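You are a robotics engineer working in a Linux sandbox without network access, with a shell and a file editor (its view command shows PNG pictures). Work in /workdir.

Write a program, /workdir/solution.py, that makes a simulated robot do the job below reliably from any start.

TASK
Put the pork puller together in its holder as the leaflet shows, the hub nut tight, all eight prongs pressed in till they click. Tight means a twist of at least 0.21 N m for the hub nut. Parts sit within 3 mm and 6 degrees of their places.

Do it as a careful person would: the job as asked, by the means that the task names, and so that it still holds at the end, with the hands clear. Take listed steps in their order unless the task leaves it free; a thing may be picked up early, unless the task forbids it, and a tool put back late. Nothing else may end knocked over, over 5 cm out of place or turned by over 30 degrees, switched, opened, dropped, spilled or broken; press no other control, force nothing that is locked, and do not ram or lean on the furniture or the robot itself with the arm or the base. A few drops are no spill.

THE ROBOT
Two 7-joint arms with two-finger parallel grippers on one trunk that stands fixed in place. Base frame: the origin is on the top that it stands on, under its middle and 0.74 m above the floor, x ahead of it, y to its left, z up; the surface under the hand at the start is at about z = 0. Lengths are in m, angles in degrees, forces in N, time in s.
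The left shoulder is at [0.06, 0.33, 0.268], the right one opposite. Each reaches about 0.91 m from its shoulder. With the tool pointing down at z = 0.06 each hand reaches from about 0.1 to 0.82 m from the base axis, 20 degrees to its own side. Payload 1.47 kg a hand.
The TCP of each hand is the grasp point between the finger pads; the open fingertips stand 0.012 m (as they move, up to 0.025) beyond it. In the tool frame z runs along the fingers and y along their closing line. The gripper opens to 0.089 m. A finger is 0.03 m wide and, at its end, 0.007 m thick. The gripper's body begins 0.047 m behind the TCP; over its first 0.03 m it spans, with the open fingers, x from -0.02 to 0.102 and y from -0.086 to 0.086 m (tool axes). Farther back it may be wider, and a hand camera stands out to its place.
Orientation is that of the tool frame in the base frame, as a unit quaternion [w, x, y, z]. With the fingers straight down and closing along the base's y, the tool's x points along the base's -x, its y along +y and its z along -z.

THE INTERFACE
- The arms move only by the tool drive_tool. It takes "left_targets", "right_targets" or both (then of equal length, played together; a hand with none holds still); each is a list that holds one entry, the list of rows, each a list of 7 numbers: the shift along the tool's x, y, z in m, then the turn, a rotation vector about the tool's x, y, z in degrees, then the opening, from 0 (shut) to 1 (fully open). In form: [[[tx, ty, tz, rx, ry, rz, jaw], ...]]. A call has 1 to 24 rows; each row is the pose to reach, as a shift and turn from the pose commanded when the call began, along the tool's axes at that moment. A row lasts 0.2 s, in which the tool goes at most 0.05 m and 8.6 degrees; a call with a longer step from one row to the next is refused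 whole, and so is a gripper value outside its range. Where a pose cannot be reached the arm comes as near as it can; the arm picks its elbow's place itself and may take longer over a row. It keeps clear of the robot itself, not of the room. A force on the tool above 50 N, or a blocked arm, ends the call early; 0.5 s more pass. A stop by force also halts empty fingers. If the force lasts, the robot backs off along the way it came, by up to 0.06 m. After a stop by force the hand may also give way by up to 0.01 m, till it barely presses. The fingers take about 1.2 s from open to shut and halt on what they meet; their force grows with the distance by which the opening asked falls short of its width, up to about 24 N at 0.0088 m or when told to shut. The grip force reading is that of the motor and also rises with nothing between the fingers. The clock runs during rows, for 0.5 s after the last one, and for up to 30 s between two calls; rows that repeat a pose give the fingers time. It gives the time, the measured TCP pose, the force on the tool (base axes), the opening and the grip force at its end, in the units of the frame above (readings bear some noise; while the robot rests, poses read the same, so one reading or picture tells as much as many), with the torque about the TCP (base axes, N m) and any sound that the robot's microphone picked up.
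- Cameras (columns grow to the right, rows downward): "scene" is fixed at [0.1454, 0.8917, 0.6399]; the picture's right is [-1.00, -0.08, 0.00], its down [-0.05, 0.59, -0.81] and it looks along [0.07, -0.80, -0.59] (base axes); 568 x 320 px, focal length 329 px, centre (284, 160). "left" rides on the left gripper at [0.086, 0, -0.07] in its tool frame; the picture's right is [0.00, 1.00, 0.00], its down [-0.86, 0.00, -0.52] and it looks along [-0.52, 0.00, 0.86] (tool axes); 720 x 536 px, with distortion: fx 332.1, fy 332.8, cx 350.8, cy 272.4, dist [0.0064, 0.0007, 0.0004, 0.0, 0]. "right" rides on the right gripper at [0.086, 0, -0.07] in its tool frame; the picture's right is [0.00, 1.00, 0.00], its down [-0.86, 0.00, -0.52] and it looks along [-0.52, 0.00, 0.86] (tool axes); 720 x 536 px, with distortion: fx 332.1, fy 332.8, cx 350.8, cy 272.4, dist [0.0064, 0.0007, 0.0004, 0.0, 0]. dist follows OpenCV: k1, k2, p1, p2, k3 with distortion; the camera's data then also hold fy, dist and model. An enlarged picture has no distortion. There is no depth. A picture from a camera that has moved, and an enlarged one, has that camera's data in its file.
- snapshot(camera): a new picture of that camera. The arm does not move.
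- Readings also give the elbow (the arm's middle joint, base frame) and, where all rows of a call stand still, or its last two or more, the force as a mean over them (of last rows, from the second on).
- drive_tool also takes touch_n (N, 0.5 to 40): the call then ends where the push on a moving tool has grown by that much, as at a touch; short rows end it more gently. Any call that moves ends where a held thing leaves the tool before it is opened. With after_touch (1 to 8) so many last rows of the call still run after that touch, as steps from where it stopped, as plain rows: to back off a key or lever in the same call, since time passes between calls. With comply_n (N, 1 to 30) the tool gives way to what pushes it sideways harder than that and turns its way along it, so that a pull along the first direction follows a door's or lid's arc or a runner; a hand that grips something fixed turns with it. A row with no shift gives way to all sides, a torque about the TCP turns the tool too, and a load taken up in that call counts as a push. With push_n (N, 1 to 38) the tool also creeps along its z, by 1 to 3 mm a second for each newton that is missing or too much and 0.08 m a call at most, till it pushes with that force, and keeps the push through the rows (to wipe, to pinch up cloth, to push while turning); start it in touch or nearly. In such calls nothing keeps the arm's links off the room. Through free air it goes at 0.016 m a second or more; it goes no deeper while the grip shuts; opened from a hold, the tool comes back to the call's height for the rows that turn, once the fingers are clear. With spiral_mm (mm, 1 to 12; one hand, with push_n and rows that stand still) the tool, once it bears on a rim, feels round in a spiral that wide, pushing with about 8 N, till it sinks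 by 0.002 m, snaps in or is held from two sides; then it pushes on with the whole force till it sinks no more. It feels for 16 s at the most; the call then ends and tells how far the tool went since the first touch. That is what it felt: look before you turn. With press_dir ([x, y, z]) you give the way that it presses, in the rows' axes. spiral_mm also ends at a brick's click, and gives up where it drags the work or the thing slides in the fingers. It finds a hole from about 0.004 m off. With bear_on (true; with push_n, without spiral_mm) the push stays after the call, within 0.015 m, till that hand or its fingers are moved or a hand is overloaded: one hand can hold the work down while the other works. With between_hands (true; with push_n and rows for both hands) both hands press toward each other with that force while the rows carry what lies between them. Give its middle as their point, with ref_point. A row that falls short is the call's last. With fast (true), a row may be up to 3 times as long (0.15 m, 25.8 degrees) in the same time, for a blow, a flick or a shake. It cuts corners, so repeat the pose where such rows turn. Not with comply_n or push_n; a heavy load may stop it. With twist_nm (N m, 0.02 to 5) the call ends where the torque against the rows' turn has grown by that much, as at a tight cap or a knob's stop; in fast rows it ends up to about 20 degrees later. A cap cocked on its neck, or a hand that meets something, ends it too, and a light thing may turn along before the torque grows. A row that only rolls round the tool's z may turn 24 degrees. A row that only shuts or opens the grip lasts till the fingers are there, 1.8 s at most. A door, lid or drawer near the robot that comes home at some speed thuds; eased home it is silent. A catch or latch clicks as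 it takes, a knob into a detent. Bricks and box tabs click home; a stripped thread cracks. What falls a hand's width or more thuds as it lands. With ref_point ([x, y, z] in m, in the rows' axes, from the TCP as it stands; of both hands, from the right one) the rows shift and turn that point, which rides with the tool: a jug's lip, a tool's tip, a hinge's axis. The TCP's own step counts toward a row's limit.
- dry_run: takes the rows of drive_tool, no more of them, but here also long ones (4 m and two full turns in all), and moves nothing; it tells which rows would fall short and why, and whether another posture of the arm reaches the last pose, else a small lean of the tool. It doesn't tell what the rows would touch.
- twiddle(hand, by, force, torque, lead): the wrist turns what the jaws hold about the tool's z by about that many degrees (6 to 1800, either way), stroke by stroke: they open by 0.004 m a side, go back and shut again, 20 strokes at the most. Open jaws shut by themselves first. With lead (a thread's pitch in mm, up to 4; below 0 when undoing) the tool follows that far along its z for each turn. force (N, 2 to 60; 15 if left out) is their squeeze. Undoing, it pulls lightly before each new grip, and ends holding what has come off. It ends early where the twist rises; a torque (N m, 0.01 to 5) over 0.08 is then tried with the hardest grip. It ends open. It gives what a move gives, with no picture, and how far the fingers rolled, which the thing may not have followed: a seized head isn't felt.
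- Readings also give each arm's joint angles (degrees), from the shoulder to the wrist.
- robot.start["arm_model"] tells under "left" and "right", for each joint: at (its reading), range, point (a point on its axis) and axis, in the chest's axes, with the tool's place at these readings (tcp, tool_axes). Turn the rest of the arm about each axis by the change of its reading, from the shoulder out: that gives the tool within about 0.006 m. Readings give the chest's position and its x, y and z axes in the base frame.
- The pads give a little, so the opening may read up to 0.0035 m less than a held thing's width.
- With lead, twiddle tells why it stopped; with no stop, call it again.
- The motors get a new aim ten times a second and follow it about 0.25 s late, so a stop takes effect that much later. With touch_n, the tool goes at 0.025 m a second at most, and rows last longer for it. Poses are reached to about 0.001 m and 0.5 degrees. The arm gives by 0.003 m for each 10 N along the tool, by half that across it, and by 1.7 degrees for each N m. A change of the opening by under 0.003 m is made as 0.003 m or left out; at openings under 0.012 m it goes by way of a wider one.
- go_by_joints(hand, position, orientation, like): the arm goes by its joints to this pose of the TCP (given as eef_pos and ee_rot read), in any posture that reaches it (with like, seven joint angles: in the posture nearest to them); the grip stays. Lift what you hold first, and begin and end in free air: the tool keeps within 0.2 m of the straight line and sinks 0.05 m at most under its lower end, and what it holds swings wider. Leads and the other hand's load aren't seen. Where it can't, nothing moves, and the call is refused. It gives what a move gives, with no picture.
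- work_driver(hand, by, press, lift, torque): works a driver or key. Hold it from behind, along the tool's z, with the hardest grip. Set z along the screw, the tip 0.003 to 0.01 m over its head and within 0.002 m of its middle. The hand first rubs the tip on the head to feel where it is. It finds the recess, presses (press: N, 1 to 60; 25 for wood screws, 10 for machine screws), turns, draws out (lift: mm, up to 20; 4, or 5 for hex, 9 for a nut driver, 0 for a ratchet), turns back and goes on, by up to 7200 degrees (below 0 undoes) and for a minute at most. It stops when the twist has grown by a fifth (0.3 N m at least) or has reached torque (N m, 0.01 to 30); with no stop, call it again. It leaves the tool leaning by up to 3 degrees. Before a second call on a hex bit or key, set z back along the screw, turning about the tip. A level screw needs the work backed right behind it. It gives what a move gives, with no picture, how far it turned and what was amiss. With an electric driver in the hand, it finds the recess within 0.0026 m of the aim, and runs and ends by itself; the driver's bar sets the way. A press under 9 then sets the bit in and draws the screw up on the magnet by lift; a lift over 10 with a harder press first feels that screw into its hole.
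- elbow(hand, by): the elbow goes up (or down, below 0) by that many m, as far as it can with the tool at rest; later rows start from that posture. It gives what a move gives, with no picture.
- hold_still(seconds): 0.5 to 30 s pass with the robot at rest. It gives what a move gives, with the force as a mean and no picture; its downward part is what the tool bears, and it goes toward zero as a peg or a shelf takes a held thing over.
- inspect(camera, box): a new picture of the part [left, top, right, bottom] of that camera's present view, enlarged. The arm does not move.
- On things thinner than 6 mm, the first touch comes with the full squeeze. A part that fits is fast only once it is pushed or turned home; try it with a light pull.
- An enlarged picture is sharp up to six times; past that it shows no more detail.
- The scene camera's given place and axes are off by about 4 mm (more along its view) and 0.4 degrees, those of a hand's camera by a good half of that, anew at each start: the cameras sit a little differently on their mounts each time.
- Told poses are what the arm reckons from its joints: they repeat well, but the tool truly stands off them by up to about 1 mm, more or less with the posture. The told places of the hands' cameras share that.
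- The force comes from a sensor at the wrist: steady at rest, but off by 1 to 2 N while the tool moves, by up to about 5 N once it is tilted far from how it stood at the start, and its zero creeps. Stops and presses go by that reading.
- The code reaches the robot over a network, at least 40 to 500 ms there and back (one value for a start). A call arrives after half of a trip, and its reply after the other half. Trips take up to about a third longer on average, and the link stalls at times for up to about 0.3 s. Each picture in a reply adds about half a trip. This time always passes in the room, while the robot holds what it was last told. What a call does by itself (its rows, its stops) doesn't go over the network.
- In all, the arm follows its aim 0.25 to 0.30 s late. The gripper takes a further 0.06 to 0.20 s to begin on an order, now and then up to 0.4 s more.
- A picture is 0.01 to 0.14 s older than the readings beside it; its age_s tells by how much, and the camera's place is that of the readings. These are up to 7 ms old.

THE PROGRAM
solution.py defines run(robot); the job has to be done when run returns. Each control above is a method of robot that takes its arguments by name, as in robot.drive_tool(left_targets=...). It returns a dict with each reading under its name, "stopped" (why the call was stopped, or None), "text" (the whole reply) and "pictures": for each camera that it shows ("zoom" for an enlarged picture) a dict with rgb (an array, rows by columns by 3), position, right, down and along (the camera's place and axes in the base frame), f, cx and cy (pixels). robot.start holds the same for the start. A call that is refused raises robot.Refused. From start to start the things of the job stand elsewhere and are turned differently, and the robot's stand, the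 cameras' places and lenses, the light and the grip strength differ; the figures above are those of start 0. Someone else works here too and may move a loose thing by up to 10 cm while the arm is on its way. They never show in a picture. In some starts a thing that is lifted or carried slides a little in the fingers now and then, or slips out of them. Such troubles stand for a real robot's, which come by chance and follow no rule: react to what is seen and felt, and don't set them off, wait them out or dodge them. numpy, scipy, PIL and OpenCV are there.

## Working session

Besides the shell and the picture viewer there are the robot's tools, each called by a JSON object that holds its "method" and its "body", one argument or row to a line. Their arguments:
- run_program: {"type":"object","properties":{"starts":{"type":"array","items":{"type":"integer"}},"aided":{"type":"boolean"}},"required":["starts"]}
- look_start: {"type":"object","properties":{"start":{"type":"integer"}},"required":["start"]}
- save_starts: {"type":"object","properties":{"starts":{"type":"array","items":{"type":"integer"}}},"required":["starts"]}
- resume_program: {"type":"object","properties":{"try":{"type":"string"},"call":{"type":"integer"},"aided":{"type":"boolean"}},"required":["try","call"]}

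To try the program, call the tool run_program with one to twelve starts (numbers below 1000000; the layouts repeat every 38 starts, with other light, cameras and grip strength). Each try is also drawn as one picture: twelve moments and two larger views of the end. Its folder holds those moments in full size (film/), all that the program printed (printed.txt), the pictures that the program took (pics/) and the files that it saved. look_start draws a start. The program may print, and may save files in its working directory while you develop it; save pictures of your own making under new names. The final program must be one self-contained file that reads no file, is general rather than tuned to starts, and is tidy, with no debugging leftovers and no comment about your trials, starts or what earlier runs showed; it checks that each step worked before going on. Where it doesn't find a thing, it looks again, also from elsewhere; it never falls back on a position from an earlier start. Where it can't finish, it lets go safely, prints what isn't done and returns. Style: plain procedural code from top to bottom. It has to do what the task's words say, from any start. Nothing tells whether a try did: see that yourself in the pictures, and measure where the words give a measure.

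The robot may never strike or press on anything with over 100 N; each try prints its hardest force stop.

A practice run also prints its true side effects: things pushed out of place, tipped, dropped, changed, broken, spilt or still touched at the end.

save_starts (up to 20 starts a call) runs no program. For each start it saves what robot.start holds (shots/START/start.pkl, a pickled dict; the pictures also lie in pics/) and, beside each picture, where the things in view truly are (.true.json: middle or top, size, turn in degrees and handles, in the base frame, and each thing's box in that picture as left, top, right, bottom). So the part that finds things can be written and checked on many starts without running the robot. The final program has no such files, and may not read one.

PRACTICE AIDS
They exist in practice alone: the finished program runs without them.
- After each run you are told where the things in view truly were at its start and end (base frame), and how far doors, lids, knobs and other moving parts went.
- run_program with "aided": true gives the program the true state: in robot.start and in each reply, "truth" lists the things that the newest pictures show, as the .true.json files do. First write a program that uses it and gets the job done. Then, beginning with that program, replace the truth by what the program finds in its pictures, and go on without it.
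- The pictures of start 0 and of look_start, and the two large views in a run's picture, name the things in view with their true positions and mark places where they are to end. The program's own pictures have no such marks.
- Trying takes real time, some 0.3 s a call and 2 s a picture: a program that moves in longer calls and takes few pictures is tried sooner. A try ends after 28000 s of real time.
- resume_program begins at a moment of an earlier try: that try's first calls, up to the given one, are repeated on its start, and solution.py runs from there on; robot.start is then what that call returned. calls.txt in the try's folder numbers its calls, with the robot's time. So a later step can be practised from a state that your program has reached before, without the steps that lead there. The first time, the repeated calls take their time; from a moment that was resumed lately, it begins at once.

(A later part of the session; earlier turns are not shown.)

```bash
cd /workdir; cat src/c_fit.py
```

```text
def inside(shape, points, margin):
    """Which of the points lie in the shape when it is grown by the margin."""
    found = np.zeros(points.shape[:-1], bool)
    for solid in shape:
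        if 'low' in solid:
            found |= ((points > solid['low'] - margin) & (points < solid['high'] + margin)).all(-1)
            continue
        outer, inner = solid['outer'], solid['inner']
        r, z = np.hypot(points[..., 0] - solid['at'][0], points[..., 1] - solid['at'][1]), points[..., 2] - solid['at'][2]
        near = (z > outer[0, 1] - margin) & (z < outer[-1, 1] + margin) & (r < outer[:, 0].max() + margin)
        r, height = r[near], z[near]
        hit = r < np.interp(height, outer[:, 1], outer[:, 0]) + margin
        if len(inner):
            hit &= r > np.interp(height, inner[:, 1], inner[:, 0]) - margin
        found[near] |= hit
    return found


def distance(shape, points):
    """How far each point lies from the shape, with its bores filled."""
    gaps = []
    for solid in shape:
        if 'low' in solid:
            gaps.append(length(np.maximum(np.maximum(solid['low'] - points, points - solid['high']), 0)))
            continue
        local, outer = points - solid['at'], solid['outer']
        r, z = length(local[..., :2]), local[..., 2]
        gaps += [np.hypot(np.maximum(r - max(r0, r1), 0), z - np.clip(z, z0, z1))
                 for (r0, z0), (r1, z1) in zip(outer, outer[1:]) if z1 > z0]
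    return np.min(gaps, axis=0)


def skin(shape, spacing):
    """Points on the outside of a shape."""
    points = []
    for solid in shape:
        if 'low' in solid:
            ticks = [np.linspace(low, high, int((high - low) / spacing) + 2)
                     for low, high in zip(solid['low'], solid['high'])]
            grid = np.stack(np.meshgrid(*ticks), -1).reshape(-1, 3)
            points.append(grid[((grid == solid['low']) | (grid == solid['high'])).any(1)])
            continue
        profile = np.vstack([solid['outer'][0] * [0, 1], solid['outer']])
        rings = [ring for first, second in zip(profile, profile[1:])
                 for ring in np.linspace(first, second, int(length(second - first) / spacing) + 2)[1:]]
        points += [ring_points(solid['at'] + UP * z, r, spacing)[:, :3] for r, z in rings]
    return np.vstack(points)


def height_of(name):
    return max(solid['outer'][-1, 1] for solid in SHAPES[name] if 'outer' in solid)


def radius_of(name):
    return max(solid['outer'][:, 0].max() for solid in SHAPES[name] if 'outer' in solid)


def ends_of(name, pose):
    return to_base(pose, [0 * UP, height_of(name) * UP])


def flipped(name, pose):
    return chain(pose, (height_of(name) * UP, turn([180, 0, 0])))


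def line_points(start, end, spacing):
    """Points along a line, each followed by the line's direction."""
    step = np.subtract(end, start)
    count = int(round(length(step) / spacing))
    along = (np.arange(count)[:, None] + 0.5) / max(count, 1)
    return np.hstack([start + along * step, np.tile(step / max(length(step), 1e-9), (count, 1))])


def ring_points(middle, radius, spacing):
    angle = np.linspace(0, 2 * np.pi, max(8, int(2 * np.pi * radius / spacing)), endpoint=False)
    cos, sin, zero = np.cos(angle), np.sin(angle), 0 * angle
    return np.hstack([middle + radius * np.c_[cos, sin, zero], np.c_[-sin, cos, zero]])


def shape_edges(shape, eye, spacing):
    """Creases and silhouettes of a shape seen from the eye, in the shape's frame."""
    edges = []
    for solid in shape:
        if 'low' in solid:
            corners = np.array([solid['low'], solid['high']])
            for axis in range(3):
                for i, j in ((0, 0), (0, 1), (1, 0), (1, 1)):
                    ends = corners.copy()
                    ends[:, axis - 1], ends[:, axis - 2] = corners[i, axis - 1], corners[j, axis - 2]
                    edges.append(line_points(*ends, 2 * spacing))
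            continue
        at, outer = solid['at'], solid['outer']
        edges += [ring_points(at + UP * z, r, spacing) for r, z in np.vstack([outer, solid['inner']]) if r > 0]
        sight = eye - at
            if z1 - z0 > spacing:
                cosine = (r0 + (r1 - r0) * (sight[2] - z0) / (z1 - z0)) / length(sight[:2])
                for side in (-1, 1) if abs(cosine) < 1 else ():
                    out = turn(UP * (heading(sight) + side * np.degrees(np.arccos(cosine))))[:, 0]
                    edges.append(line_points(at + out * r0 + UP * z0, at + out * r1 + UP * z1, spacing))
    return np.vstack(edges)


def unhidden(points, eye, bodies):
    """Which of the points can be seen from the eye past the bodies, pairs of shape and pose."""
    ways = (eye - points) / length(eye - points)[:, None]
    steps = np.r_[0.3, 0.6, 1, 1.5, np.arange(2, 30, 1.5), np.arange(30, length(eye - points).max(initial=0) / MM, 5)] * MM
    rays = points[:, None] + steps[:, None] * ways[:, None]
    clear = np.ones(len(points), bool)
    for shape, pose in bodies:
        clear[clear] = ~inside(shape, to_local(pose, rays[clear]), -0.1 * MM).any(1)
    return clear


# ---------------------------------------------------------------- measuring in pictures

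def project(view, points):
    local = to_local(view.pose, points)
    flat = local[..., :2] / np.maximum(local[..., 2:], 1e-3)
    flat = flat * (1 + view.bulge * (flat ** 2).sum(-1, keepdims=True))
    return flat * view.focal + view.centre


def in_picture(view, pixels):
    return ((pixels > 3) & (pixels < np.array(view.rgb.shape[1::-1]) - 4)).all(-1)


def sample(image, pixels):
    pixels = np.asarray(pixels, np.float32)
    return cv2.remap(image, pixels[..., 0], pixels[..., 1], cv2.INTER_LINEAR, borderMode=cv2.BORDER_REPLICATE)


def prepare(view):
    """Adds a smoothed picture, its noise and a field of edge directions that ignores contrast."""
    view.smooth = cv2.GaussianBlur(np.sqrt(view.rgb.astype(np.float32) + 8), (0, 0), 1.0)
    gx, gy = (cv2.Sobel(view.smooth, cv2.CV_32F, *order, scale=0.125) for order in ((1, 0), (0, 1)))
    xx, yy, xy = (gx * gx).sum(2), (gy * gy).sum(2), (gx * gy).sum(2)
    view.noise = max(float(np.sqrt(np.median(xx + yy))), 0.012)
    view.field = np.dstack([xx - yy, 2 * xy]) / (xx + yy + (3 * view.noise) ** 2)[..., None]
    return view


def visible_edges(view, shape, pose, others=()):
    """Points on the edges of a placed shape that the view shows, and the edges' normals in the picture."""
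    eye = view.pose[0]
    spacing = max(1.0 * MM, 7 * length(pose[0] - eye) / view.focal[0])
    edges = shape_edges(shape, to_local(pose, eye), min(spacing, 4 * MM))
    points, ways = to_base(pose, edges[:, :3]), edges[:, 3:] @ pose[1].T
    keep = in_picture(view, project(view, points))
    keep[keep] = unhidden(points[keep], eye, [(shape, pose), *view.screens, *others])
    points, ways = points[keep], ways[keep]
    along = project(view, points + ways * 1e-4) - project(view, points)
    return points, along[:, ::-1] * [1, -1] / (length(along)[:, None] + 1e-12)


def edge_offsets(view, pixels, normals, reach):
    """For each pixel, how far along its normal the best edge lies, and how clear that edge is (0 to 1)."""
    steps = np.arange(-reach - 1, reach + 1.01, 0.5)
    across = pixels[:, None] + steps[:, None] * normals[:, None]
    along = (normals[:, ::-1] * [1, -1])[:, None]
    profile = sum(sample(view.smooth, across + side * along) for side in (-2, 0, 2)) / 3
    slope = length(profile[:, 2:] - profile[:, :-2]) / view.noise
    steps = steps[1:-1]
    peak = (slope[:, 1:-1] >= slope[:, :-2]) & (slope[:, 1:-1] >= slope[:, 2:])
    merit = peak * slope[:, 1:-1] / (slope[:, 1:-1] + 3) * (1 - 0.5 * (steps[1:-1] / reach) ** 2)
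    best, rows = merit.argmax(1) + 1, np.arange(len(pixels))
    before, top, after = slope[rows, best - 1], slope[rows, best], slope[rows, best + 1]
    offsets = steps[best] + np.clip(0.25 * (before - after) / np.minimum(before - 2 * top + after, -1e-6), -0.5, 0.5)
    return offsets, peak[rows, best - 1] * top ** 2 / (top ** 2 + 6)


def doubled(normals):
    return np.c_[normals[:, 0] ** 2 - normals[:, 1] ** 2, 2 * normals[:, 0] * normals[:, 1]].astype(np.float32)


def edges_met(view, pixels, normals):
    """For each pixel, how surely an edge passes through it across its normal (0 to 1)."""
    offsets, clear = edge_offsets(view, pixels, normals, 2)
    field = sample(view.field, (pixels + offsets[:, None] * normals)[None])[0]
    return clear * (abs(offsets) < 1.2) * ((field * doubled(normals)).sum(1) > 0.8 * length(field))


def pixel_slopes(pixels_at, values, spread):
    """The pixels at the values, and how they move with each value per unit of its spread."""
    pixels = pixels_at(values)
    nudges = np.diag(spread * 1e-3)
    slopes = [[(moved - here) * 1e3 for moved, here in zip(pixels_at(values + nudge), pixels)] for nudge in nudges]
    return pixels, [np.stack(of_view, -1) for of_view in zip(*slopes)]


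def settle(views, normals, pixels_at, values, spread, reaches=(5, 3, 2, 2)):
    """Moves the values, kept near zero by their spread, till the model's pixels lie on edges.

    Returns them with the share of the model's edge points that are met.
    """
    for reach in reaches:
        pixels, slopes = pixel_slopes(pixels_at, values, spread)
        offsets, clear = np.hstack([edge_offsets(*found, reach) for found in zip(views, pixels, normals)])
        rates = np.einsum('nik,ni->nk', np.vstack(slopes), np.vstack(normals))
        prior, step = values / np.maximum(spread, 1e-12), np.zeros(len(values))
        for _ in range(6):
            weights = 0.2 * clear / (1 + ((offsets - rates @ step) / (0.3 * reach)) ** 2)
            weighted = rates.T * weights
            step = np.linalg.solve(weighted @ rates + np.eye(len(values)), weighted @ offsets - prior)
        values = values + step * spread
    met = np.hstack([edges_met(*found) for found in zip(views, pixels_at(values), normals)])
    return values, float(met.sum() / (len(met) + 10))


def grid_starts(views, normals, pixels_at, search):
    """The few best values on a grid that spans the search range, and the grid's pitch in pixels."""
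    pixels, slopes = pixel_slopes(pixels_at, 0 * search, search)
    spans = np.percentile(abs(np.einsum('nik,ni->nk', np.vstack(slopes), np.vstack(normals))), 85, axis=0)
    pitch = 2.0
    while np.prod(2 * (spans // pitch) + 1) > 12000:
        pitch *= 1.15
    ticks = [np.linspace(-1, 1, 2 * int(n) + 1) if n else [0] for n in spans // pitch]
    grid = np.stack(np.meshgrid(*ticks), -1).reshape(-1, len(search)).astype(np.float32)
    support = 0
    for view, here, slope, normal in zip(views, pixels, slopes, normals):
        few = slice(None, None, len(here) // 300 + 1)
        moved = (grid @ slope[few].reshape(-1, len(search)).T.astype(np.float32)).reshape(len(grid), -1, 2)
        field = sample(cv2.GaussianBlur(view.field, (0, 0), 0.5 * pitch), moved + here[few].astype(np.float32))
        support = support + field.reshape(len(grid), -1) @ doubled(normal[few]).ravel()
    starts = []
    for _ in range(3):
        starts.append(grid[support.argmax()])
        support[(abs(grid - starts[-1]) * spans < 2.5 * pitch).all(1)] = -np.inf
    return [start * search for start in starts], pitch


def shifted(pose, values, frame):
    """The pose after a shift and a turn (six values) along and about the axes of the frame."""
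    spin = turn(frame[1] @ values[3:])
    return frame[0] + frame[1] @ values[:3] + spin @ (pose[0] - frame[0]), spin @ pose[1]


def merit_of(result):
    return result[1]


def fit(views, shape, pose, spread, search=None, frame=None, others=()):
    """Fits a shape to the views from a rough pose; returns the pose and the share of its edges that are met.

    Spread (how far each value is free) and search (how far it is scanned) are three shifts in mm and three
    turns in degrees, in the frame, which is upright at the pose unless given.
    """
    units = np.array([MM, MM, MM, 1, 1, 1])
    frame = frame or (pose[0], np.eye(3))

    def model(start):
        placed = shifted(pose, start, frame)
        found = [(view, *visible_edges(view, shape, placed, others)) for view in views]
        found = [(view, to_local(placed, points), normals) for view, points, normals in found if len(points) > 15]

        def pixels_at(values):
            moved = shifted(pose, values, frame)
            return [project(view, to_base(moved, points)) for view, points, _ in found]
        return [view for view, _, _ in found], [normals for _, _, normals in found], pixels_at

    starts, pitch = [np.zeros(6)], 4
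    if search is not None and (seen := model(starts[0]))[0]:
        found, pitch = grid_starts(*seen, np.array(search) * units)
        starts += found
    best = np.zeros(6), 0.0
    for start in starts:
        seen = model(start)
        if seen[0]:
            result = settle(*seen, start, np.array(spread) * units, (np.ceil(pitch) + 2, 4, 3, 2, 2))
            best = max(best, result, key=merit_of)
    return shifted(pose, best[0], frame), best[1]
```

```bash
cd /workdir; cat src/d_find.py
```

```text
# ---------------------------------------------------------------- finding things by colour

def blank_out(mask, view, shape, pose):
    for solid in shape:
        points = to_base(pose, skin([solid], 0.02))
        points = points[to_local(view.pose, points)[:, 2] > 0.25 * length(points - view.pose[0])]
        if len(points):
            cv2.fillConvexPoly(mask, cv2.convexHull(np.int32(project(view, points))), 0)


def colour_masks(view):
    """Masks of the table's green, the parts' colours, and of all that the robot leaves in sight."""
    logs = np.log(cv2.GaussianBlur(view.rgb.astype(np.float32), (0, 0), 1.0) + 4)
    red, blue = logs[..., 0] - logs[..., 1], logs[..., 2] - logs[..., 1]
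    seen = np.ones(red.shape, np.uint8)
    seen[-20:] = 0
    for shape, pose in view.screens + TRUNK:
        blank_out(seen, view, shape, pose)
    greenish = (red + blue < -0.2) & (red < 0.03) & (blue > -0.55)
    table = (np.median(red[greenish]), np.median(blue[greenish])) if greenish.mean() > 0.05 else (-0.15, -0.23)
    red, blue = red - table[0], blue - table[1]
    masks = {'seen': cv2.erode(seen, np.ones((11, 11))) > 0,
             'green': (red + blue < 0.2) & (abs(red - blue) < 0.2),
             'red': (red > 0.4) & (blue > -0.1),
             'yellow': (red > 0.18) & (blue < -0.28)}
    masks['grey'] = ~(masks['green'] | masks['red'] | masks['yellow'])
    return {colour: (mask & masks['seen']).astype(np.float32) for colour, mask in masks.items()}


CELL = 4 * MM
MAP = np.stack(np.meshgrid(np.arange(-0.2, 0.85, CELL), np.arange(-1, 1, CELL), [8 * MM], indexing='ij'), -1)[:, :, 0]


def table_map(views, height=0.0):
    """The views' colour masks laid on the table; green seen from anywhere beats what hides it from elsewhere."""
    layers = dict.fromkeys(views[0].masks, 0)
    for view in views:
        pixels = project(view, MAP + UP * height)
        for colour, mask in view.masks.items():
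            layers[colour] = np.maximum(layers[colour], sample(mask, pixels) * in_picture(view, pixels))
    return {colour: layer if colour in ('green', 'seen') else layer * (1 - layers['green'])
            for colour, layer in layers.items()}


def footprint_guesses(layers, colour, reach_of, yaws):
    """The best few places and yaws for a patch of a colour with green around it.

    reach_of(x, y) tells how many mm a point of the thing's frame lies outside the patch (nan: no matter).
    """
    ticks = np.arange(-62, 63) * CELL
    offsets = np.stack(np.meshgrid(ticks, ticks, [0], indexing='ij'), -1)[:, :, 0]
    best, best_yaw = np.full(MAP.shape[:2], -1.0), np.zeros(MAP.shape[:2])
    for yaw in yaws:
        local = offsets @ turn(UP * yaw) / MM
        reach = reach_of(local[..., 0], local[..., 1])
        patch, rim = (reach < -2) & (reach > -40), (reach > 4) & (reach < 24)
        score = (cv2.filter2D(layers[colour] - layers['green'], -1, patch / patch.sum())
                 + cv2.filter2D(layers['green'] - layers[colour], -1, rim / rim.sum()))
        best_yaw[score > best] = yaw
        best = np.maximum(best, score)
    guesses = []
    least = max(0.6, 0.75 * best.max())
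    while len(guesses) < 3 and best.max() > least:
        cell = np.unravel_index(best.argmax(), best.shape)
        guesses.append((*MAP[cell][:2], best_yaw[cell]))
        best[length(MAP - MAP[cell]) < 0.06] = -1
    return guesses


def on_plane(view, pixel, height):
    way = view.pose[1] @ np.r_[(pixel - view.centre) / view.focal, 1]
    return view.pose[0] + way * (height - view.pose[0][2]) / min(way[2], -0.05)


def yellow_spots(view, height):
    """The middles of small yellow patches with table around them."""
    count, labels, _, middles = cv2.connectedComponentsWithStats(view.masks['yellow'].astype(np.uint8))
    spots = []
    for label in range(1, count):
        patch, spot = (labels == label).astype(np.uint8), on_plane(view, middles[label], height)
        area = patch.sum() * (length(spot - view.pose[0]) / view.focal[0] / MM) ** 2
        rim = cv2.dilate(patch, np.ones((15, 15))) > cv2.dilate(patch, np.ones((7, 7)))
        if 200 < area < 3500 and view.masks['green'][rim].mean() > 0.3:
            spots.append(spot)
    return spots


def rough_poses(name, views):
    """Poses that the colours suggest for a thing, each with the range (mm, degrees) to search around it."""
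    if name in ('sleeve', 'nut'):
        height = SHAPES[name][0]['outer'][-1, 1] * 0.6
        return [(standing(*spot[:2]), 8, 0) for view in views for spot in yellow_spots(view, height)]
    layers = table_map(views)
    if name in ('guard', 'disc'):
        colour, radius, yaws = ('red', 78, [0]) if name == 'guard' else ('grey', 68, [0, 30, 60])
        guesses = footprint_guesses(layers, colour, lambda x, y: np.hypot(x, y) - radius, [0])
        return [(standing(x, y, 0, yaw), 12, 15 * (name == 'disc')) for x, y, _ in guesses for yaw in yaws]
    if name == 'leaflet':
        guesses = footprint_guesses(layers, 'grey', lambda x, y: np.where(y < 40, np.maximum(abs(x) - 210, -y), np.nan),
                                    range(-135, -44, 3))
        return [(chain(standing(x, y, 0, yaw), (0 * UP, LEAFLET_LEAN)), 30, 4) for x, y, yaw in guesses]
    half = SHAPES[name][0]['high'] / MM
    guesses = footprint_guesses(layers, 'grey', lambda x, y: np.maximum(abs(x) - half[0], abs(y) - half[1]),
                                range(0, 180, 5))
    return [(standing(x, y, 0, yaw + flip), 12, 6) for x, y, yaw in guesses for flip in (0, 180)]


def candidates(name, shape, views, others=()):
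    """Poses of a thing that fit the views, with their merit, the best first."""
    found = []
    for pose, shift, spin in rough_poses(name, views):
        ranges = [shift, shift, 0, 0, 0, spin]
        counts = np.array([len(visible_edges(view, shape, pose, others)[0]) for view in views])
        fits = [fit([views[k]], shape, pose, ranges, ranges, others=others) for k in np.argsort(-counts)[:2]]
        weights = np.sort(counts)[::-1][:2] + 1
        merits = np.array([merit for _, merit in fits])
        found.append((fits[np.argmax(merits * weights)][0], merits @ weights / weights.sum()))
    return sorted(found, key=merit_of, reverse=True)


# ---------------------------------------------------------------- finding a part that may lie any way

COLOURS = {'guard': 'red', 'disc': 'grey', 'sleeve': 'yellow', 'nut': 'yellow'}
KEYED = ('shaft', 'disc')


def ground_heights(others):
    """How high things reach over each cell of the map: all of them, and only those lower than the fitted guard."""
    heights, levels = np.zeros((2, *MAP.shape[:2])), np.arange(0.5, 220, 1.5) * MM
    for shape, pose in others:
        near = length((MAP - pose[0])[..., :2]) < 0.15
        columns = (MAP[near] * [1, 1, 0])[:, None] + levels[:, None] * UP
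        for layer in heights[:1 + (pose[0][2] < 0.07)]:
            layer[near] = np.maximum(layer[near], (inside(shape, to_local(pose, columns), 0) * levels).max(1))
    return heights


def open_cells(place, radius, leaflet):
    """The cells around the place, but for those under the leaflet and the robot."""
    beside = to_local(standing(*leaflet[0], yaw_of(leaflet)), MAP)
    free = (length((MAP - place)[..., :2]) < radius) & (MAP[..., 0] > -0.05) & (MAP[..., 0] < 0.7)
    free &= (beside[..., 1] < 0) | (abs(beside[..., 0]) > 0.22)
    for base in (*BASES.values(), 0):
        free &= length(MAP - base) > 0.07
    return np.argwhere(free)


def tilt_step(name):
    """The step between tilts that moves the part's ends by about two cells."""
    return 90 / np.ceil(max(height_of(name) / 2, radius_of(name)) * np.pi / 4 / CELL)


def attitudes(name):
    step, steepest = tilt_step(name), 45 if name in ('guard', 'disc') else 91 if name in COLOURS else 130
    return [turn(UP * azimuth) @ turn([0, -tilt, 0]) for tilt in np.arange(0, steepest, step)
            for azimuth in np.linspace(0, 360, int(360 * np.sin(np.radians(tilt)) / step) + 1, endpoint=False)]


def resting_places(points, ahead, cells, grounds):
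    """Lets a part, given by points about its middle, down on the grounds at each cell.

    Returns its middles where it is then borne both ahead of the middle and behind it.
    """
    points, strides, middles = points[np.argsort(points[:, 2])], [MAP.shape[1], 1], []
    underside = points[np.unique(np.round(points[:, :2] / (2 * CELL)), axis=0, return_index=True)[1]]
    steps, front = np.round(underside[:, :2] / CELL).astype(int) @ strides, underside @ ahead > 0
    for ground in grounds:
        rises = ground.ravel()[(cells @ strides)[:, None] + steps] - underside[:, 2]
        steady = abs(rises[:, front].max(1) - rises[:, ~front].max(1)) < 6 * MM
        middles.append(np.c_[MAP[tuple(cells.T)][:, :2], rises.max(1)][steady])
    return np.unique(np.vstack(middles), axis=0)


def strange_edges(view, known):
    """For eight directions, how clear an edge passes near each pixel, but for the edges of known things."""
    free = view.masks['seen'].copy()
    for name, pose in known.items():
        points, normals = visible_edges(view, SHAPES[name], pose)
        pixels, along = project(view, points), normals[:, ::-1] * [7, -7]
        cv2.polylines(free, np.int32(np.stack([pixels - along, pixels + along], 1)), False, 0, 7)
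        if name in ('leaflet', 'shaft', *PRONGS):
            blank_out(free, view, SHAPES[name], pose)
    angles, near = np.arange(8) * np.pi / 4, cv2.getStructuringElement(cv2.MORPH_ELLIPSE, (9, 9))
    return np.array([cv2.dilate(np.float32(free * (view.field @ [-np.cos(a), -np.sin(a)])), near) for a in angles])


def half_outline(name):
    """Edge points of the part's round body, about its middle, on one side of it."""
    body = [solid for solid in SHAPES[name][:2] if 'outer' in solid and not solid['at'].any()]
    if name == 'shaft':
        body.append(turned([(7, 1.5), (7, 44.5)]))
    edges = shape_edges(body, np.array([9.0, 0, 0]), 3 * MM) - np.r_[0, 0, height_of(name) / 2, 0, 0, 0]
    edges = edges[(edges[:, 1] > 0) & ((abs(edges[:, 5]) > 0.5) | (edges[:, 0] > 3.5 * MM) | (name in COLOURS))]
    return edges[np.linspace(0, len(edges) - 1, 30).astype(int)]


def outline_support(view, strange, colour, edges, middles, axis):
    """How well the view bears out both sides of a round part about each of the middles."""
    across, met = unit(np.cross(axis, view.pose[0] - middles)), []
    for side in (-1, 1):
        frames = np.stack([np.cross(across, axis), side * across, axis + 0 * across], 1)
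        points = middles[:, None] + edges[:, :3] @ frames
        pixels = project(view, points)
        ways = project(view, points + edges[:, 3:] * MM @ frames) - pixels
        x, y = np.moveaxis(np.clip(pixels + 0.5, 0, np.array(view.rgb.shape[1::-1]) - 1).astype(int), -1, 0)
        bins = np.round(np.arctan2(ways[..., 1], ways[..., 0]) * 8 / np.pi).astype(int) % 8
        met.append(strange[bins, y, x] * in_picture(view, pixels))
        if colour:
            met[-1] += 0.4 * sample(view.masks[colour], project(view, middles[:, None] + 0.7 * edges[:, :3] @ frames))
    return (np.min(met, axis=0) + np.mean(met, axis=0)).mean(1) / 2


def best_two(merits):
    return np.sort(merits, axis=0)[-2:].mean(0)


def likely_poses(name, views, known, cells, grounds):
    """The few poses over the cells, standing, lying or leaning, in which the part best explains the views."""
    half, edges = UP * height_of(name) / 2, half_outline(name)
    points, stranges = skin(SHAPES[name], 6 * MM) - half, [strange_edges(view, known) for view in views]
    found, poses = [], []
    for axes in attitudes(name):
        middles = resting_places(points @ axes.T, np.cross(axes[:, 1], UP), cells, grounds)
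        if not len(middles):
            continue
        for stride, count in ((7, 150), (1, 10)):
            scores = best_two([outline_support(view, strange, COLOURS.get(name), edges[stride // 2::stride], middles, axes[:, 2])
                               for view, strange in zip(views, stranges)])
            best = np.argsort(-scores)[:count]
            middles, scores = middles[best], scores[best]
        found += [(score, (middle - axes @ half, axes)) for score, middle in zip(scores, middles)]
    for score, pose in sorted(found, key=lambda entry: -entry[0]):
        if len(poses) < 8 and all(length(ends_of(name, pose) - ends_of(name, other)).max() > 0.015 for other in poses):
            poses.append(pose)
            log(f'   lead {score:.2f} {show(pose)} axis {pose[1][:, 2]}')  #D
    return poses


def fit_roll(views, name, pose, others):
    """Finds how the shaft or the disc is turned about its own axis."""
    rolled = [chain(pose, standing(0, 0, 0, roll)) for roll in range(-45, 45, 10)]
    return max((fit(views, SHAPES[name], start, [0.5, 0.5, 0, 0, 0, 5], [0, 0, 0, 0, 0, 5], start, others)
                for start in rolled), key=merit_of)


def laid_flat(name, pose):
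    """The pose standing or lying on the bare table that is closest to the given one."""
    tilt = 0 if tilt_of(pose) < 45 else 94.2 if name == 'shaft' else 90
    axes = turn(turn(UP * heading(pose[1][:, 2]))[:, 1] * (tilt - tilt_of(pose))) @ pose[1]
    lowest = (skin(SHAPES[name], 4 * MM) @ axes[2]).min() if tilt else 0
    return np.r_[(ends_of(name, pose).mean(0) - axes[:, 2] * height_of(name) / 2)[:2], -lowest], axes


def evidence(view, name, pose, others):
    """How well the view bears out the part: also by its colour or, for a rod, by the edges that a plain bar would not have."""
    pose, merit = fit([view], SHAPES[name], pose, [1, 1, 1, 0.5, 0.5, 0], others=others)
    if name in COLOURS:
        pixels = project(view, to_base(pose, skin(SHAPES[name], 4 * MM)))
        return merit * min(3 * sample(view.masks[COLOURS[name]], pixels[None]).mean(), 1)
    points, normals = visible_edges(view, SHAPES[name], pose, others)
    telling = abs(length(to_local(pose, points)[:, :2]) - 6 * MM) > 0.9 * MM
    met = edges_met(view, project(view, points[telling]), normals[telling]) if telling.any() else []
    return min(merit, 1.4 * sum(met) / (len(met) + 5))


def at_rest(name, pose, others):
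    """Tells whether the part is borne both ahead of its middle and behind it, and isn't sunk in the table."""
    points = to_base(pose, skin(SHAPES[name], 3 * MM))
    gaps = np.min([points[:, 2], *[distance(shape, to_local(place, points)) for shape, place in others]], axis=0)
    ahead = (points - ends_of(name, pose).mean(0)) @ turn(UP * heading(pose[1][:, 2]))[:, 0] > 0
    return max(abs(gaps[ahead].min()), abs(gaps[~ahead].min())) < 2.5 * MM


def fit_stray(name, guess, views, others):
    """Fits a part that may lie any way. Its merit is that in the two views that show it best."""
    shape, ranges = SHAPES[name], [5, 5, 8, 0.7 * tilt_step(name), 0.7 * tilt_step(name), 0]
    pose, merit = fit(views, shape, guess, ranges, ranges, (ends_of(name, guess).mean(0), guess[1]), others)
    flat = laid_flat(name, pose)
    points = to_base(flat, skin(shape, 4 * MM))
    if (length(ends_of(name, flat) - ends_of(name, pose)).max() < 10 * MM and abs(tilt_of(flat) - tilt_of(pose)) < 14
            and not any(inside(other, to_local(place, points), -2 * MM).any() for other, place in others)):
        ranges = [6, 6, 0, 0, 0, 4 * (tilt_of(flat) > 45)]
        flat, flat_merit = fit(views, shape, flat, ranges, ranges, (ends_of(name, flat).mean(0), np.eye(3)), others)
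        pose = flat if flat_merit > 0.75 * merit else pose
    if name in KEYED:
        pose, _ = fit_roll(views, name, pose, others)
    merits = [evidence(view, name, pose, others) for view in views]
    log(f'   stray {show(pose)} mid {ends_of(name, pose).mean(0) / MM} axis {pose[1][:, 2]} q {np.array(merits)}')  #D
    return pose, best_two(merits) * (1 if at_rest(name, pose, others) else 0.8)
```

```bash
cd /workdir; cat src/e_move.py
```

```text
# ---------------------------------------------------------------- the robot

job = SimpleNamespace()
FULL_OPENING = 0.0888
SHOULDER = 0.268
PACE = 0.04
OUTWARD = {'left': 1, 'right': -1}
RESTING_JOINTS = [-45, -11, 0, 105, 0, 85, 0]


class Setback(Exception):
    """A step went wrong in a way that a fresh attempt may mend."""


def measured(hand):
    w, x, y, z = job.reading[hand + '_ee_rot']
    return job.reading[hand + '_eef_pos'] + job.offset[hand], Rotation.from_quat([x, y, z, w]).as_matrix()


def opening_of(hand):
    return job.reading[hand + '_opening']


def raised(pose, height):
    return pose[0] + UP * height, pose[1]


def note_reply(reply):
    job.reading = reply
    job.heard += [line for line in reply['text'].split('\n') if line.startswith('heard')]
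    log_reply(reply)  #D


def note_loss(name, pose, place):
    """Notes where a lost part last stood, and where to look for it: all over, the nearest places first and twice."""
    spots = [place * [1, 1, 0], job.poses['holder'][0] + 0.01 * UP]
    spots += [np.array([x, y, 0]) for x in (0.14, 0.36, 0.58) for y in np.arange(-0.55, 0.56, 0.22)]
    places = [(spot, []) for spot in sorted(spots, key=lambda spot: length((spot - place)[:2]))]
    job.lost[name] = pose, places[:9] + places[:4] + places[9:]


def check_hold(hand):
    name = job.held
    if name and hand == job.hand and opening_of(hand) < max(job.width - 8 * MM, job.width / 2):
        job.held, place = None, chain(measured(hand), job.grip)[0]
        back = (job.origin[0] - place) * [1, 1, 0]
        note_loss(name, job.origin, place + unit(back) * min(length(back), 0.04))
        raise Setback(f'the {name} slipped out of the fingers')


def mishap(trouble):
    """A setback that counts against the pose in which the hand last set to work."""
    job.mishaps.append(job.goal)
    return Setback(trouble)


def rows_for(hand, poses):
    steps = [chain(inverse(job.aim[hand]), pose) for pose in poses]
    return {hand + '_targets': [[[*np.round([*shift, *turn_of(axes)], 6).tolist(), job.jaw[hand]] for shift, axes in steps]]}


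def in_rows(last, path):
    """The path with poses put in, so that no step is longer than a row may be."""
    stops = []
    for pose in path:
        shift, spin = pose[0] - last[0], turn_of(pose[1] @ last[1].T)
        count = int(max(length(shift) / PACE, length(spin) / 8)) + 1
        stops += [(last[0] + shift * k / count, turn(spin * k / count) @ last[1]) for k in range(1, count + 1)]
        last = pose
    return stops


def drive(hand, path, **options):
    """Moves the tool along straight lines through the poses. Tells whether it came to the end."""
    while path:
        path = in_rows(job.aim[hand], path)
        stops, path = path[:24], path[24:]
        note_reply(job.robot.drive_tool(**rows_for(hand, stops), **options))
        aim, real = stops[-1], measured(hand)
        error, twist = real[0] - aim[0], turn_of(real[1] @ aim[1].T)
        arrived = not job.reading['stopped'] and length(error) < 6 * MM and length(twist) < 3
        log_drive(hand, aim, error, twist, len(stops), options)  #D
        share = 0.5 if arrived else 1
        job.aim[hand] = aim[0] + share * error, turn(share * twist) @ aim[1]
        check_hold(hand)
        if not arrived:
            return False
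    return True


def trim(hand, pose, point):
    """Drives to the pose, and again till the tool's point that matters is well in place."""
    for _ in range(4):
        drive(hand, [pose], touch_n=8)
        if job.reading['stopped'] or length((to_base(measured(hand), to_local(pose, point)) - point)[:2]) < 0.45 * MM:
            break


def set_fingers(hand, opening):
    job.jaw[hand] = min(opening / FULL_OPENING, 1)
    if abs(opening_of(hand) - opening) > 2 * MM:
        note_reply(job.robot.drive_tool(**rows_for(hand, [job.aim[hand]])))


def told_camera(picture):
    left, _, right = np.linalg.svd(np.array([picture['right'], picture['down'], picture['along']]).T)
    return np.array(picture['position']), left @ right


def make_view(hand, picture):
    position, axes = told_camera(picture)
    return prepare(SimpleNamespace(
        rgb=picture['rgb'], pose=chain((position + job.offset[hand], axes), job.mount_error[hand]),
        focal=np.array([picture['f'], picture.get('fy', picture['f'])]), bulge=picture.get('dist', [0])[0],
        centre=np.array([picture['cx'], picture['cy']]) - 0.5,
        screens=[(finger_shape(opening_of(hand)), measured(hand))]))


def wide_view(hand):
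    return make_view(hand, job.robot.snapshot(camera=hand)['pictures'][hand])


def with_colours(view):
    view.masks = colour_masks(view)
    return view


def close_view(hand, points, margin):
    """An enlarged picture of the points with a margin (m) around them."""
    mount, focal, centre, size = job.camera[hand]
    local = to_local(chain(measured(hand), mount), np.reshape(points, (-1, 3)))
    pixels, reach = local[:, :2] / local[:, 2:] * focal + centre, margin / local[:, 2:] * focal
    low, high = np.clip((pixels - reach).min(0), 0, size), np.clip((pixels + reach).max(0), 0, size)
    finest = max(1 / 6, 0.2 * MM * focal / local[:, 2].min())
    half = size / 2 * min(max(*((high - low) / size), finest), 0.95)
    middle = np.clip((low + high) / 2, half, size - half)
    box = [int(value) for value in (*(middle - half), *(middle + half))]
    return make_view(hand, job.robot.inspect(camera=hand, box=box)['pictures']['zoom'])


# ---------------------------------------------------------------- keeping clear

ROOMY = 0.025


def hand_skin(opening, width=None):
    fingers = finger_shape(opening, width)
    return np.vstack([skin(fingers[:2], 3 * MM), skin(fingers[2:] + HAND_BODY, 9 * MM)])


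def lowest_finger(pose, opening):
    return to_base(pose, skin(finger_shape(opening), 0.05))[:, 2].min()


def obstacles(hand, without=()):
    """All that the hand has to keep off: shape, pose and the least gap to leave."""
    other = 'left' if hand == 'right' else 'right'
    origin = standing(0, 0)
    found = [([block((-2000, 2000), (-2000, 2000), (-100, -1.5))], origin, 2 * MM),
             ([block((720, 2000), (-2000, 2000), (0, 2000))], origin, 10 * MM),
             (ARM_BASE, standing(*BASES[hand]), 6 * MM), (MAST, origin, 6 * MM),
             (ARM_BASE + IDLE_ARM, standing(*BASES[other]), 6 * MM)]
    for name, pose in job.poses.items():
        if name == 'leaflet':
            found.append(([block((-210, 210), (0, 120), (0, 322))], pose, 4 * MM))
        elif name not in without:
            found.append((SHAPES[name], pose, 2 * MM))
    return found


def eaves(without):
    """The space under the guard and the disc, from which there is no way straight up."""
    return [([turned([(radius_of(name) / MM, -200), (radius_of(name) / MM, 5)])], pose, 2 * MM)
            for name, pose in job.poses.items() if name in ('guard', 'disc') and name != without and pose[0][2] > 0.07]


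def stacked(poses):
    """Many poses as one pair of arrays."""
    return np.array([pose[0] for pose in poses]), np.array([pose[1] for pose in poses])


def dot(first, second):
    return (first * second).sum(-1)


def arm_posture(hand, poses):
    """With the elbow upright: what the joints have to spare at each pose, as a gap, and points along wrist and forearm."""
    (places, axes), shoulder = poses, BASES[hand] + UP * SHOULDER
    along = axes[:, :, 2]
    forearm = places - 0.247 * along - shoulder
    for _ in range(6):
        hinge = unit(np.cross(forearm, along))
        offset = np.cross(hinge, along)
        wrist = places - 0.247 * along + 0.076 * offset
        span, out = length(wrist - shoulder), unit(wrist - shoulder)
        level = unit(np.cross(UP, out))
        slope = np.arccos(np.clip((span ** 2 + 0.351 ** 2 - 0.298 ** 2) / (2 * span * 0.351), -1, 1))[:, None] + 0.2225
        forearm = np.cos(slope) * out + np.sin(slope) * np.cross(level, out)
    twist, bend, roll = np.degrees(np.arccos(np.clip(
        [dot(level, hinge), dot(forearm, along), -dot(offset, axes[:, :, 0])], -1, 1)))
    spare = [span - 0.15, 0.635 - span, (120 - twist) * MM / 2, (bend - 8) * MM, (150 - bend) * MM, (155 - roll) * MM / 4]
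    balls = [places - along * k for k in (0.19, 0.25)] + [wrist - forearm * k for k in (0, 0.06, 0.12, 0.18)]
    return np.min(spare, axis=0), np.stack(balls, 1)


def gaps_left(poses, points, things):
    """For the points at each pose and for each obstacle, the gap that is left beyond its least gap, up to ROOMY.

    The points are taken in clusters, and only those clusters are looked into that may hold the nearest.
    """
    points = points[np.lexsort(np.floor(points / 0.03).T)]
    clusters = np.pad(points, ((0, -len(points) % 40), (0, 0)), 'edge').reshape(-1, 40, 3)
    middles = clusters.mean(1)
    sizes, gaps = length(clusters - middles[:, None]).max(1), np.full((len(things), len(poses[0])), ROOMY)
    for row, (shape, place, least) in zip(gaps, things):
        places, axes = to_local(place, poses[0])[:, None], poses[1].transpose(0, 2, 1) @ place[1]
        near = np.flatnonzero(distance(shape, places[:, 0]) < length(points).max() + ROOMY + least)
        rough = distance(shape, middles @ axes[near] + places[near]) - least
        k, cluster = np.nonzero(rough - sizes < np.minimum((rough + sizes).min(1, keepdims=True), ROOMY))
        np.minimum.at(row, near[k], distance(shape, clusters[cluster] @ axes[near[k]] + places[near[k]]).min(1) - least)
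    return gaps.T


def spare_room(hand, poses, points, things):
    """For each pose and obstacle, the gap that hand and arm leave beyond its least gap; last, the same for the joints."""
    joints, balls = arm_posture(hand, poses)
    room = gaps_left(poses, points, things)
    for column, (shape, place, least) in zip(room.T, things):
        if shape is not ARM_BASE:
            column[:] = np.minimum(column, distance(shape, to_local(place, balls)).min(1) - 0.055 - least)
    return np.c_[room, np.minimum(joints, ROOMY)]


def arm_terms(hand, pose):
    """The pose as bearing and radius about the arm's base, height, the tool's swing (two values) and its roll."""
    away = pose[0] - BASES[hand]
    axes = turn(-UP * heading(away)) @ pose[1] * [1, -1, -1]
    pivot = np.cross(UP, axes[:, 2])
    swing = pivot / max(length(pivot), 1e-9) * tilt_of((None, axes))
    return np.array([heading(away), length(away[:2]), away[2], *swing[:2], heading((turn(-swing) @ axes)[:, 0])])


def arm_pose(hand, terms):
    bearing, radius, height, swing_x, swing_y, roll = terms
    axes = turn(UP * bearing) @ turn([swing_x, swing_y, 0]) @ turn(UP * roll) * [1, -1, -1]
    return BASES[hand] + (*around(radius, bearing), height), axes


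def route(hand, goal, height, reach=1):
    """Poses that rise to the height, swing round the arm's base within the reach, and come down to the goal."""
    ends = [arm_terms(hand, job.aim[hand]), arm_terms(hand, goal)]
    wound = job.reading[hand + '_joint angles'][6] * OUTWARD[hand]
    ends[0][5] = wound + wrap(ends[0][5] - wound)
    tops = [np.array([bearing, max(radius, min(0.1 + 0.7 * height, 0.22, reach)) if height > z else radius, max(height, z), *rest])
            for bearing, radius, z, *rest in ends]
    swing = [np.array([bearing, min(radius, reach), *rest]) for bearing, radius, *rest in tops]
    corners, poses = [ends[0], tops[0], *swing, tops[1], ends[1]], []
    for first, second in zip(corners, corners[1:]):
        change = abs(second - first)
        way = length([np.radians(change[0]) * max(first[1], second[1]), *change[1:3]])
        count = int(np.ceil(max(way / PACE, (change[0] + length(change[3:])) / 8) * 1.05))
        poses += [arm_pose(hand, first + (second - first) * k / count) for k in range(1, count + 1)]
    return poses or [goal]


def clear_route(hand, goal):
    """The lowest route on which the hand and what it holds pass all that is in the way."""
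    things, points = obstacles(hand), hand_skin(opening_of(hand))
    if job.held:
        points = np.vstack([points, to_base(job.grip, skin(SHAPES[job.held], 9 * MM))])
    ends = stacked([job.aim[hand], goal])
    at_ends, best, best_slack = spare_room(hand, ends, points, things), None, -np.inf
    inner, outer = sorted(length((ends[0] - BASES[hand])[:, :2]).tolist())
    reaches = [1] + [0.42] * (outer > 0.46) + [inner] * (inner < 0.22)
    for reach, height in product(reaches, np.arange(min(*ends[0][:, 2], 0.4), 0.45, 0.02)):
        path = route(hand, goal, height, reach)
        away, room = length(stacked(path)[0][:, None] - ends[0]), spare_room(hand, stacked(path), points, things)
        slack = (room - np.minimum((at_ends - 2 * MM + 0.1 * away[..., None]).min(1), [0.02] * len(things) + [0])).min()
        if slack > best_slack and (room > np.minimum(at_ends.min(0), 0) - 1.5 * MM)[:, :-1].all():
            best, best_slack = path, slack
        if best_slack >= 0:
            break
    if best is None:
        raise mishap(f'the {hand} hand has no clear way')
    log(f'travel {hand} to {goal[0].round(3)} top {max(p[0][2] for p in best):.3f} slack {best_slack / MM:.1f}')  #D
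    return best


def in_reach(hand, goal):
    """Asks the robot whether the hand can come down to the goal, and a little beyond."""
    path = route(hand, raised(goal, 0.05), max(goal[0][2] + 0.06, 0.25))
    path = path[::-(len(path) // 23 + 1)][::-1] + [raised(goal, -3 * MM)]
    return 'fall short' not in job.robot.dry_run(**rows_for(hand, path))['text']


def travel(hand, goal):
    """Takes the hand to the goal. An elbow that has sagged is set upright, an arm that is stuck high up is unwound."""
    job.goal = hand, goal
    for attempt in range(3):
        arrived = drive(hand, clear_route(hand, goal))
        if not arrived and job.reading['stopped']:
            break
        if not arrived and attempt == 1 and job.aim[hand][0][2] > 0.24:
            reset_arm(hand)
        elif not arrived or abs(job.reading[hand + '_joint angles'][2]) > 30:
            note_reply(job.robot.elbow(hand=hand, by=0.2))
        if arrived:
            return
    raise mishap(f'the {hand} hand did not get where it was sent')


def lookout(hand, bearing):
    """A high pose with the camera looking straight down."""
    return arm_pose(hand, [bearing * OUTWARD[hand], 0.29, 0.37, 0, -31, 0])


def resting(hand, bearing=45):
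    """A high, upright pose with the elbow above the shoulder."""
    return arm_pose(hand, [bearing * OUTWARD[hand], 0.42, 0.37, 0, 0, 0])


def reset_arm(hand):
    """From high up, brings the arm to its resting pose in its plain posture."""
    position, axes = resting(hand)
    x, y, z, w = Rotation.from_matrix(axes).as_quat()
    note_reply(job.robot.go_by_joints(hand=hand, position=position.tolist(), orientation=[w, x, y, z], like=RESTING_JOINTS))
    job.aim[hand] = measured(hand)


def park(hand):
    if length(job.aim[hand][0] - resting(hand)[0]) > 0.02:
        travel(hand, resting(hand))
        if np.abs(np.subtract(job.reading[hand + '_joint angles'], RESTING_JOINTS)).max() > 15:
            reset_arm(hand)


def use(hand):
    """Parks the other arm, so that this one has the table to itself."""
    park('left' if hand == 'right' else 'right')
    job.hand = hand
```

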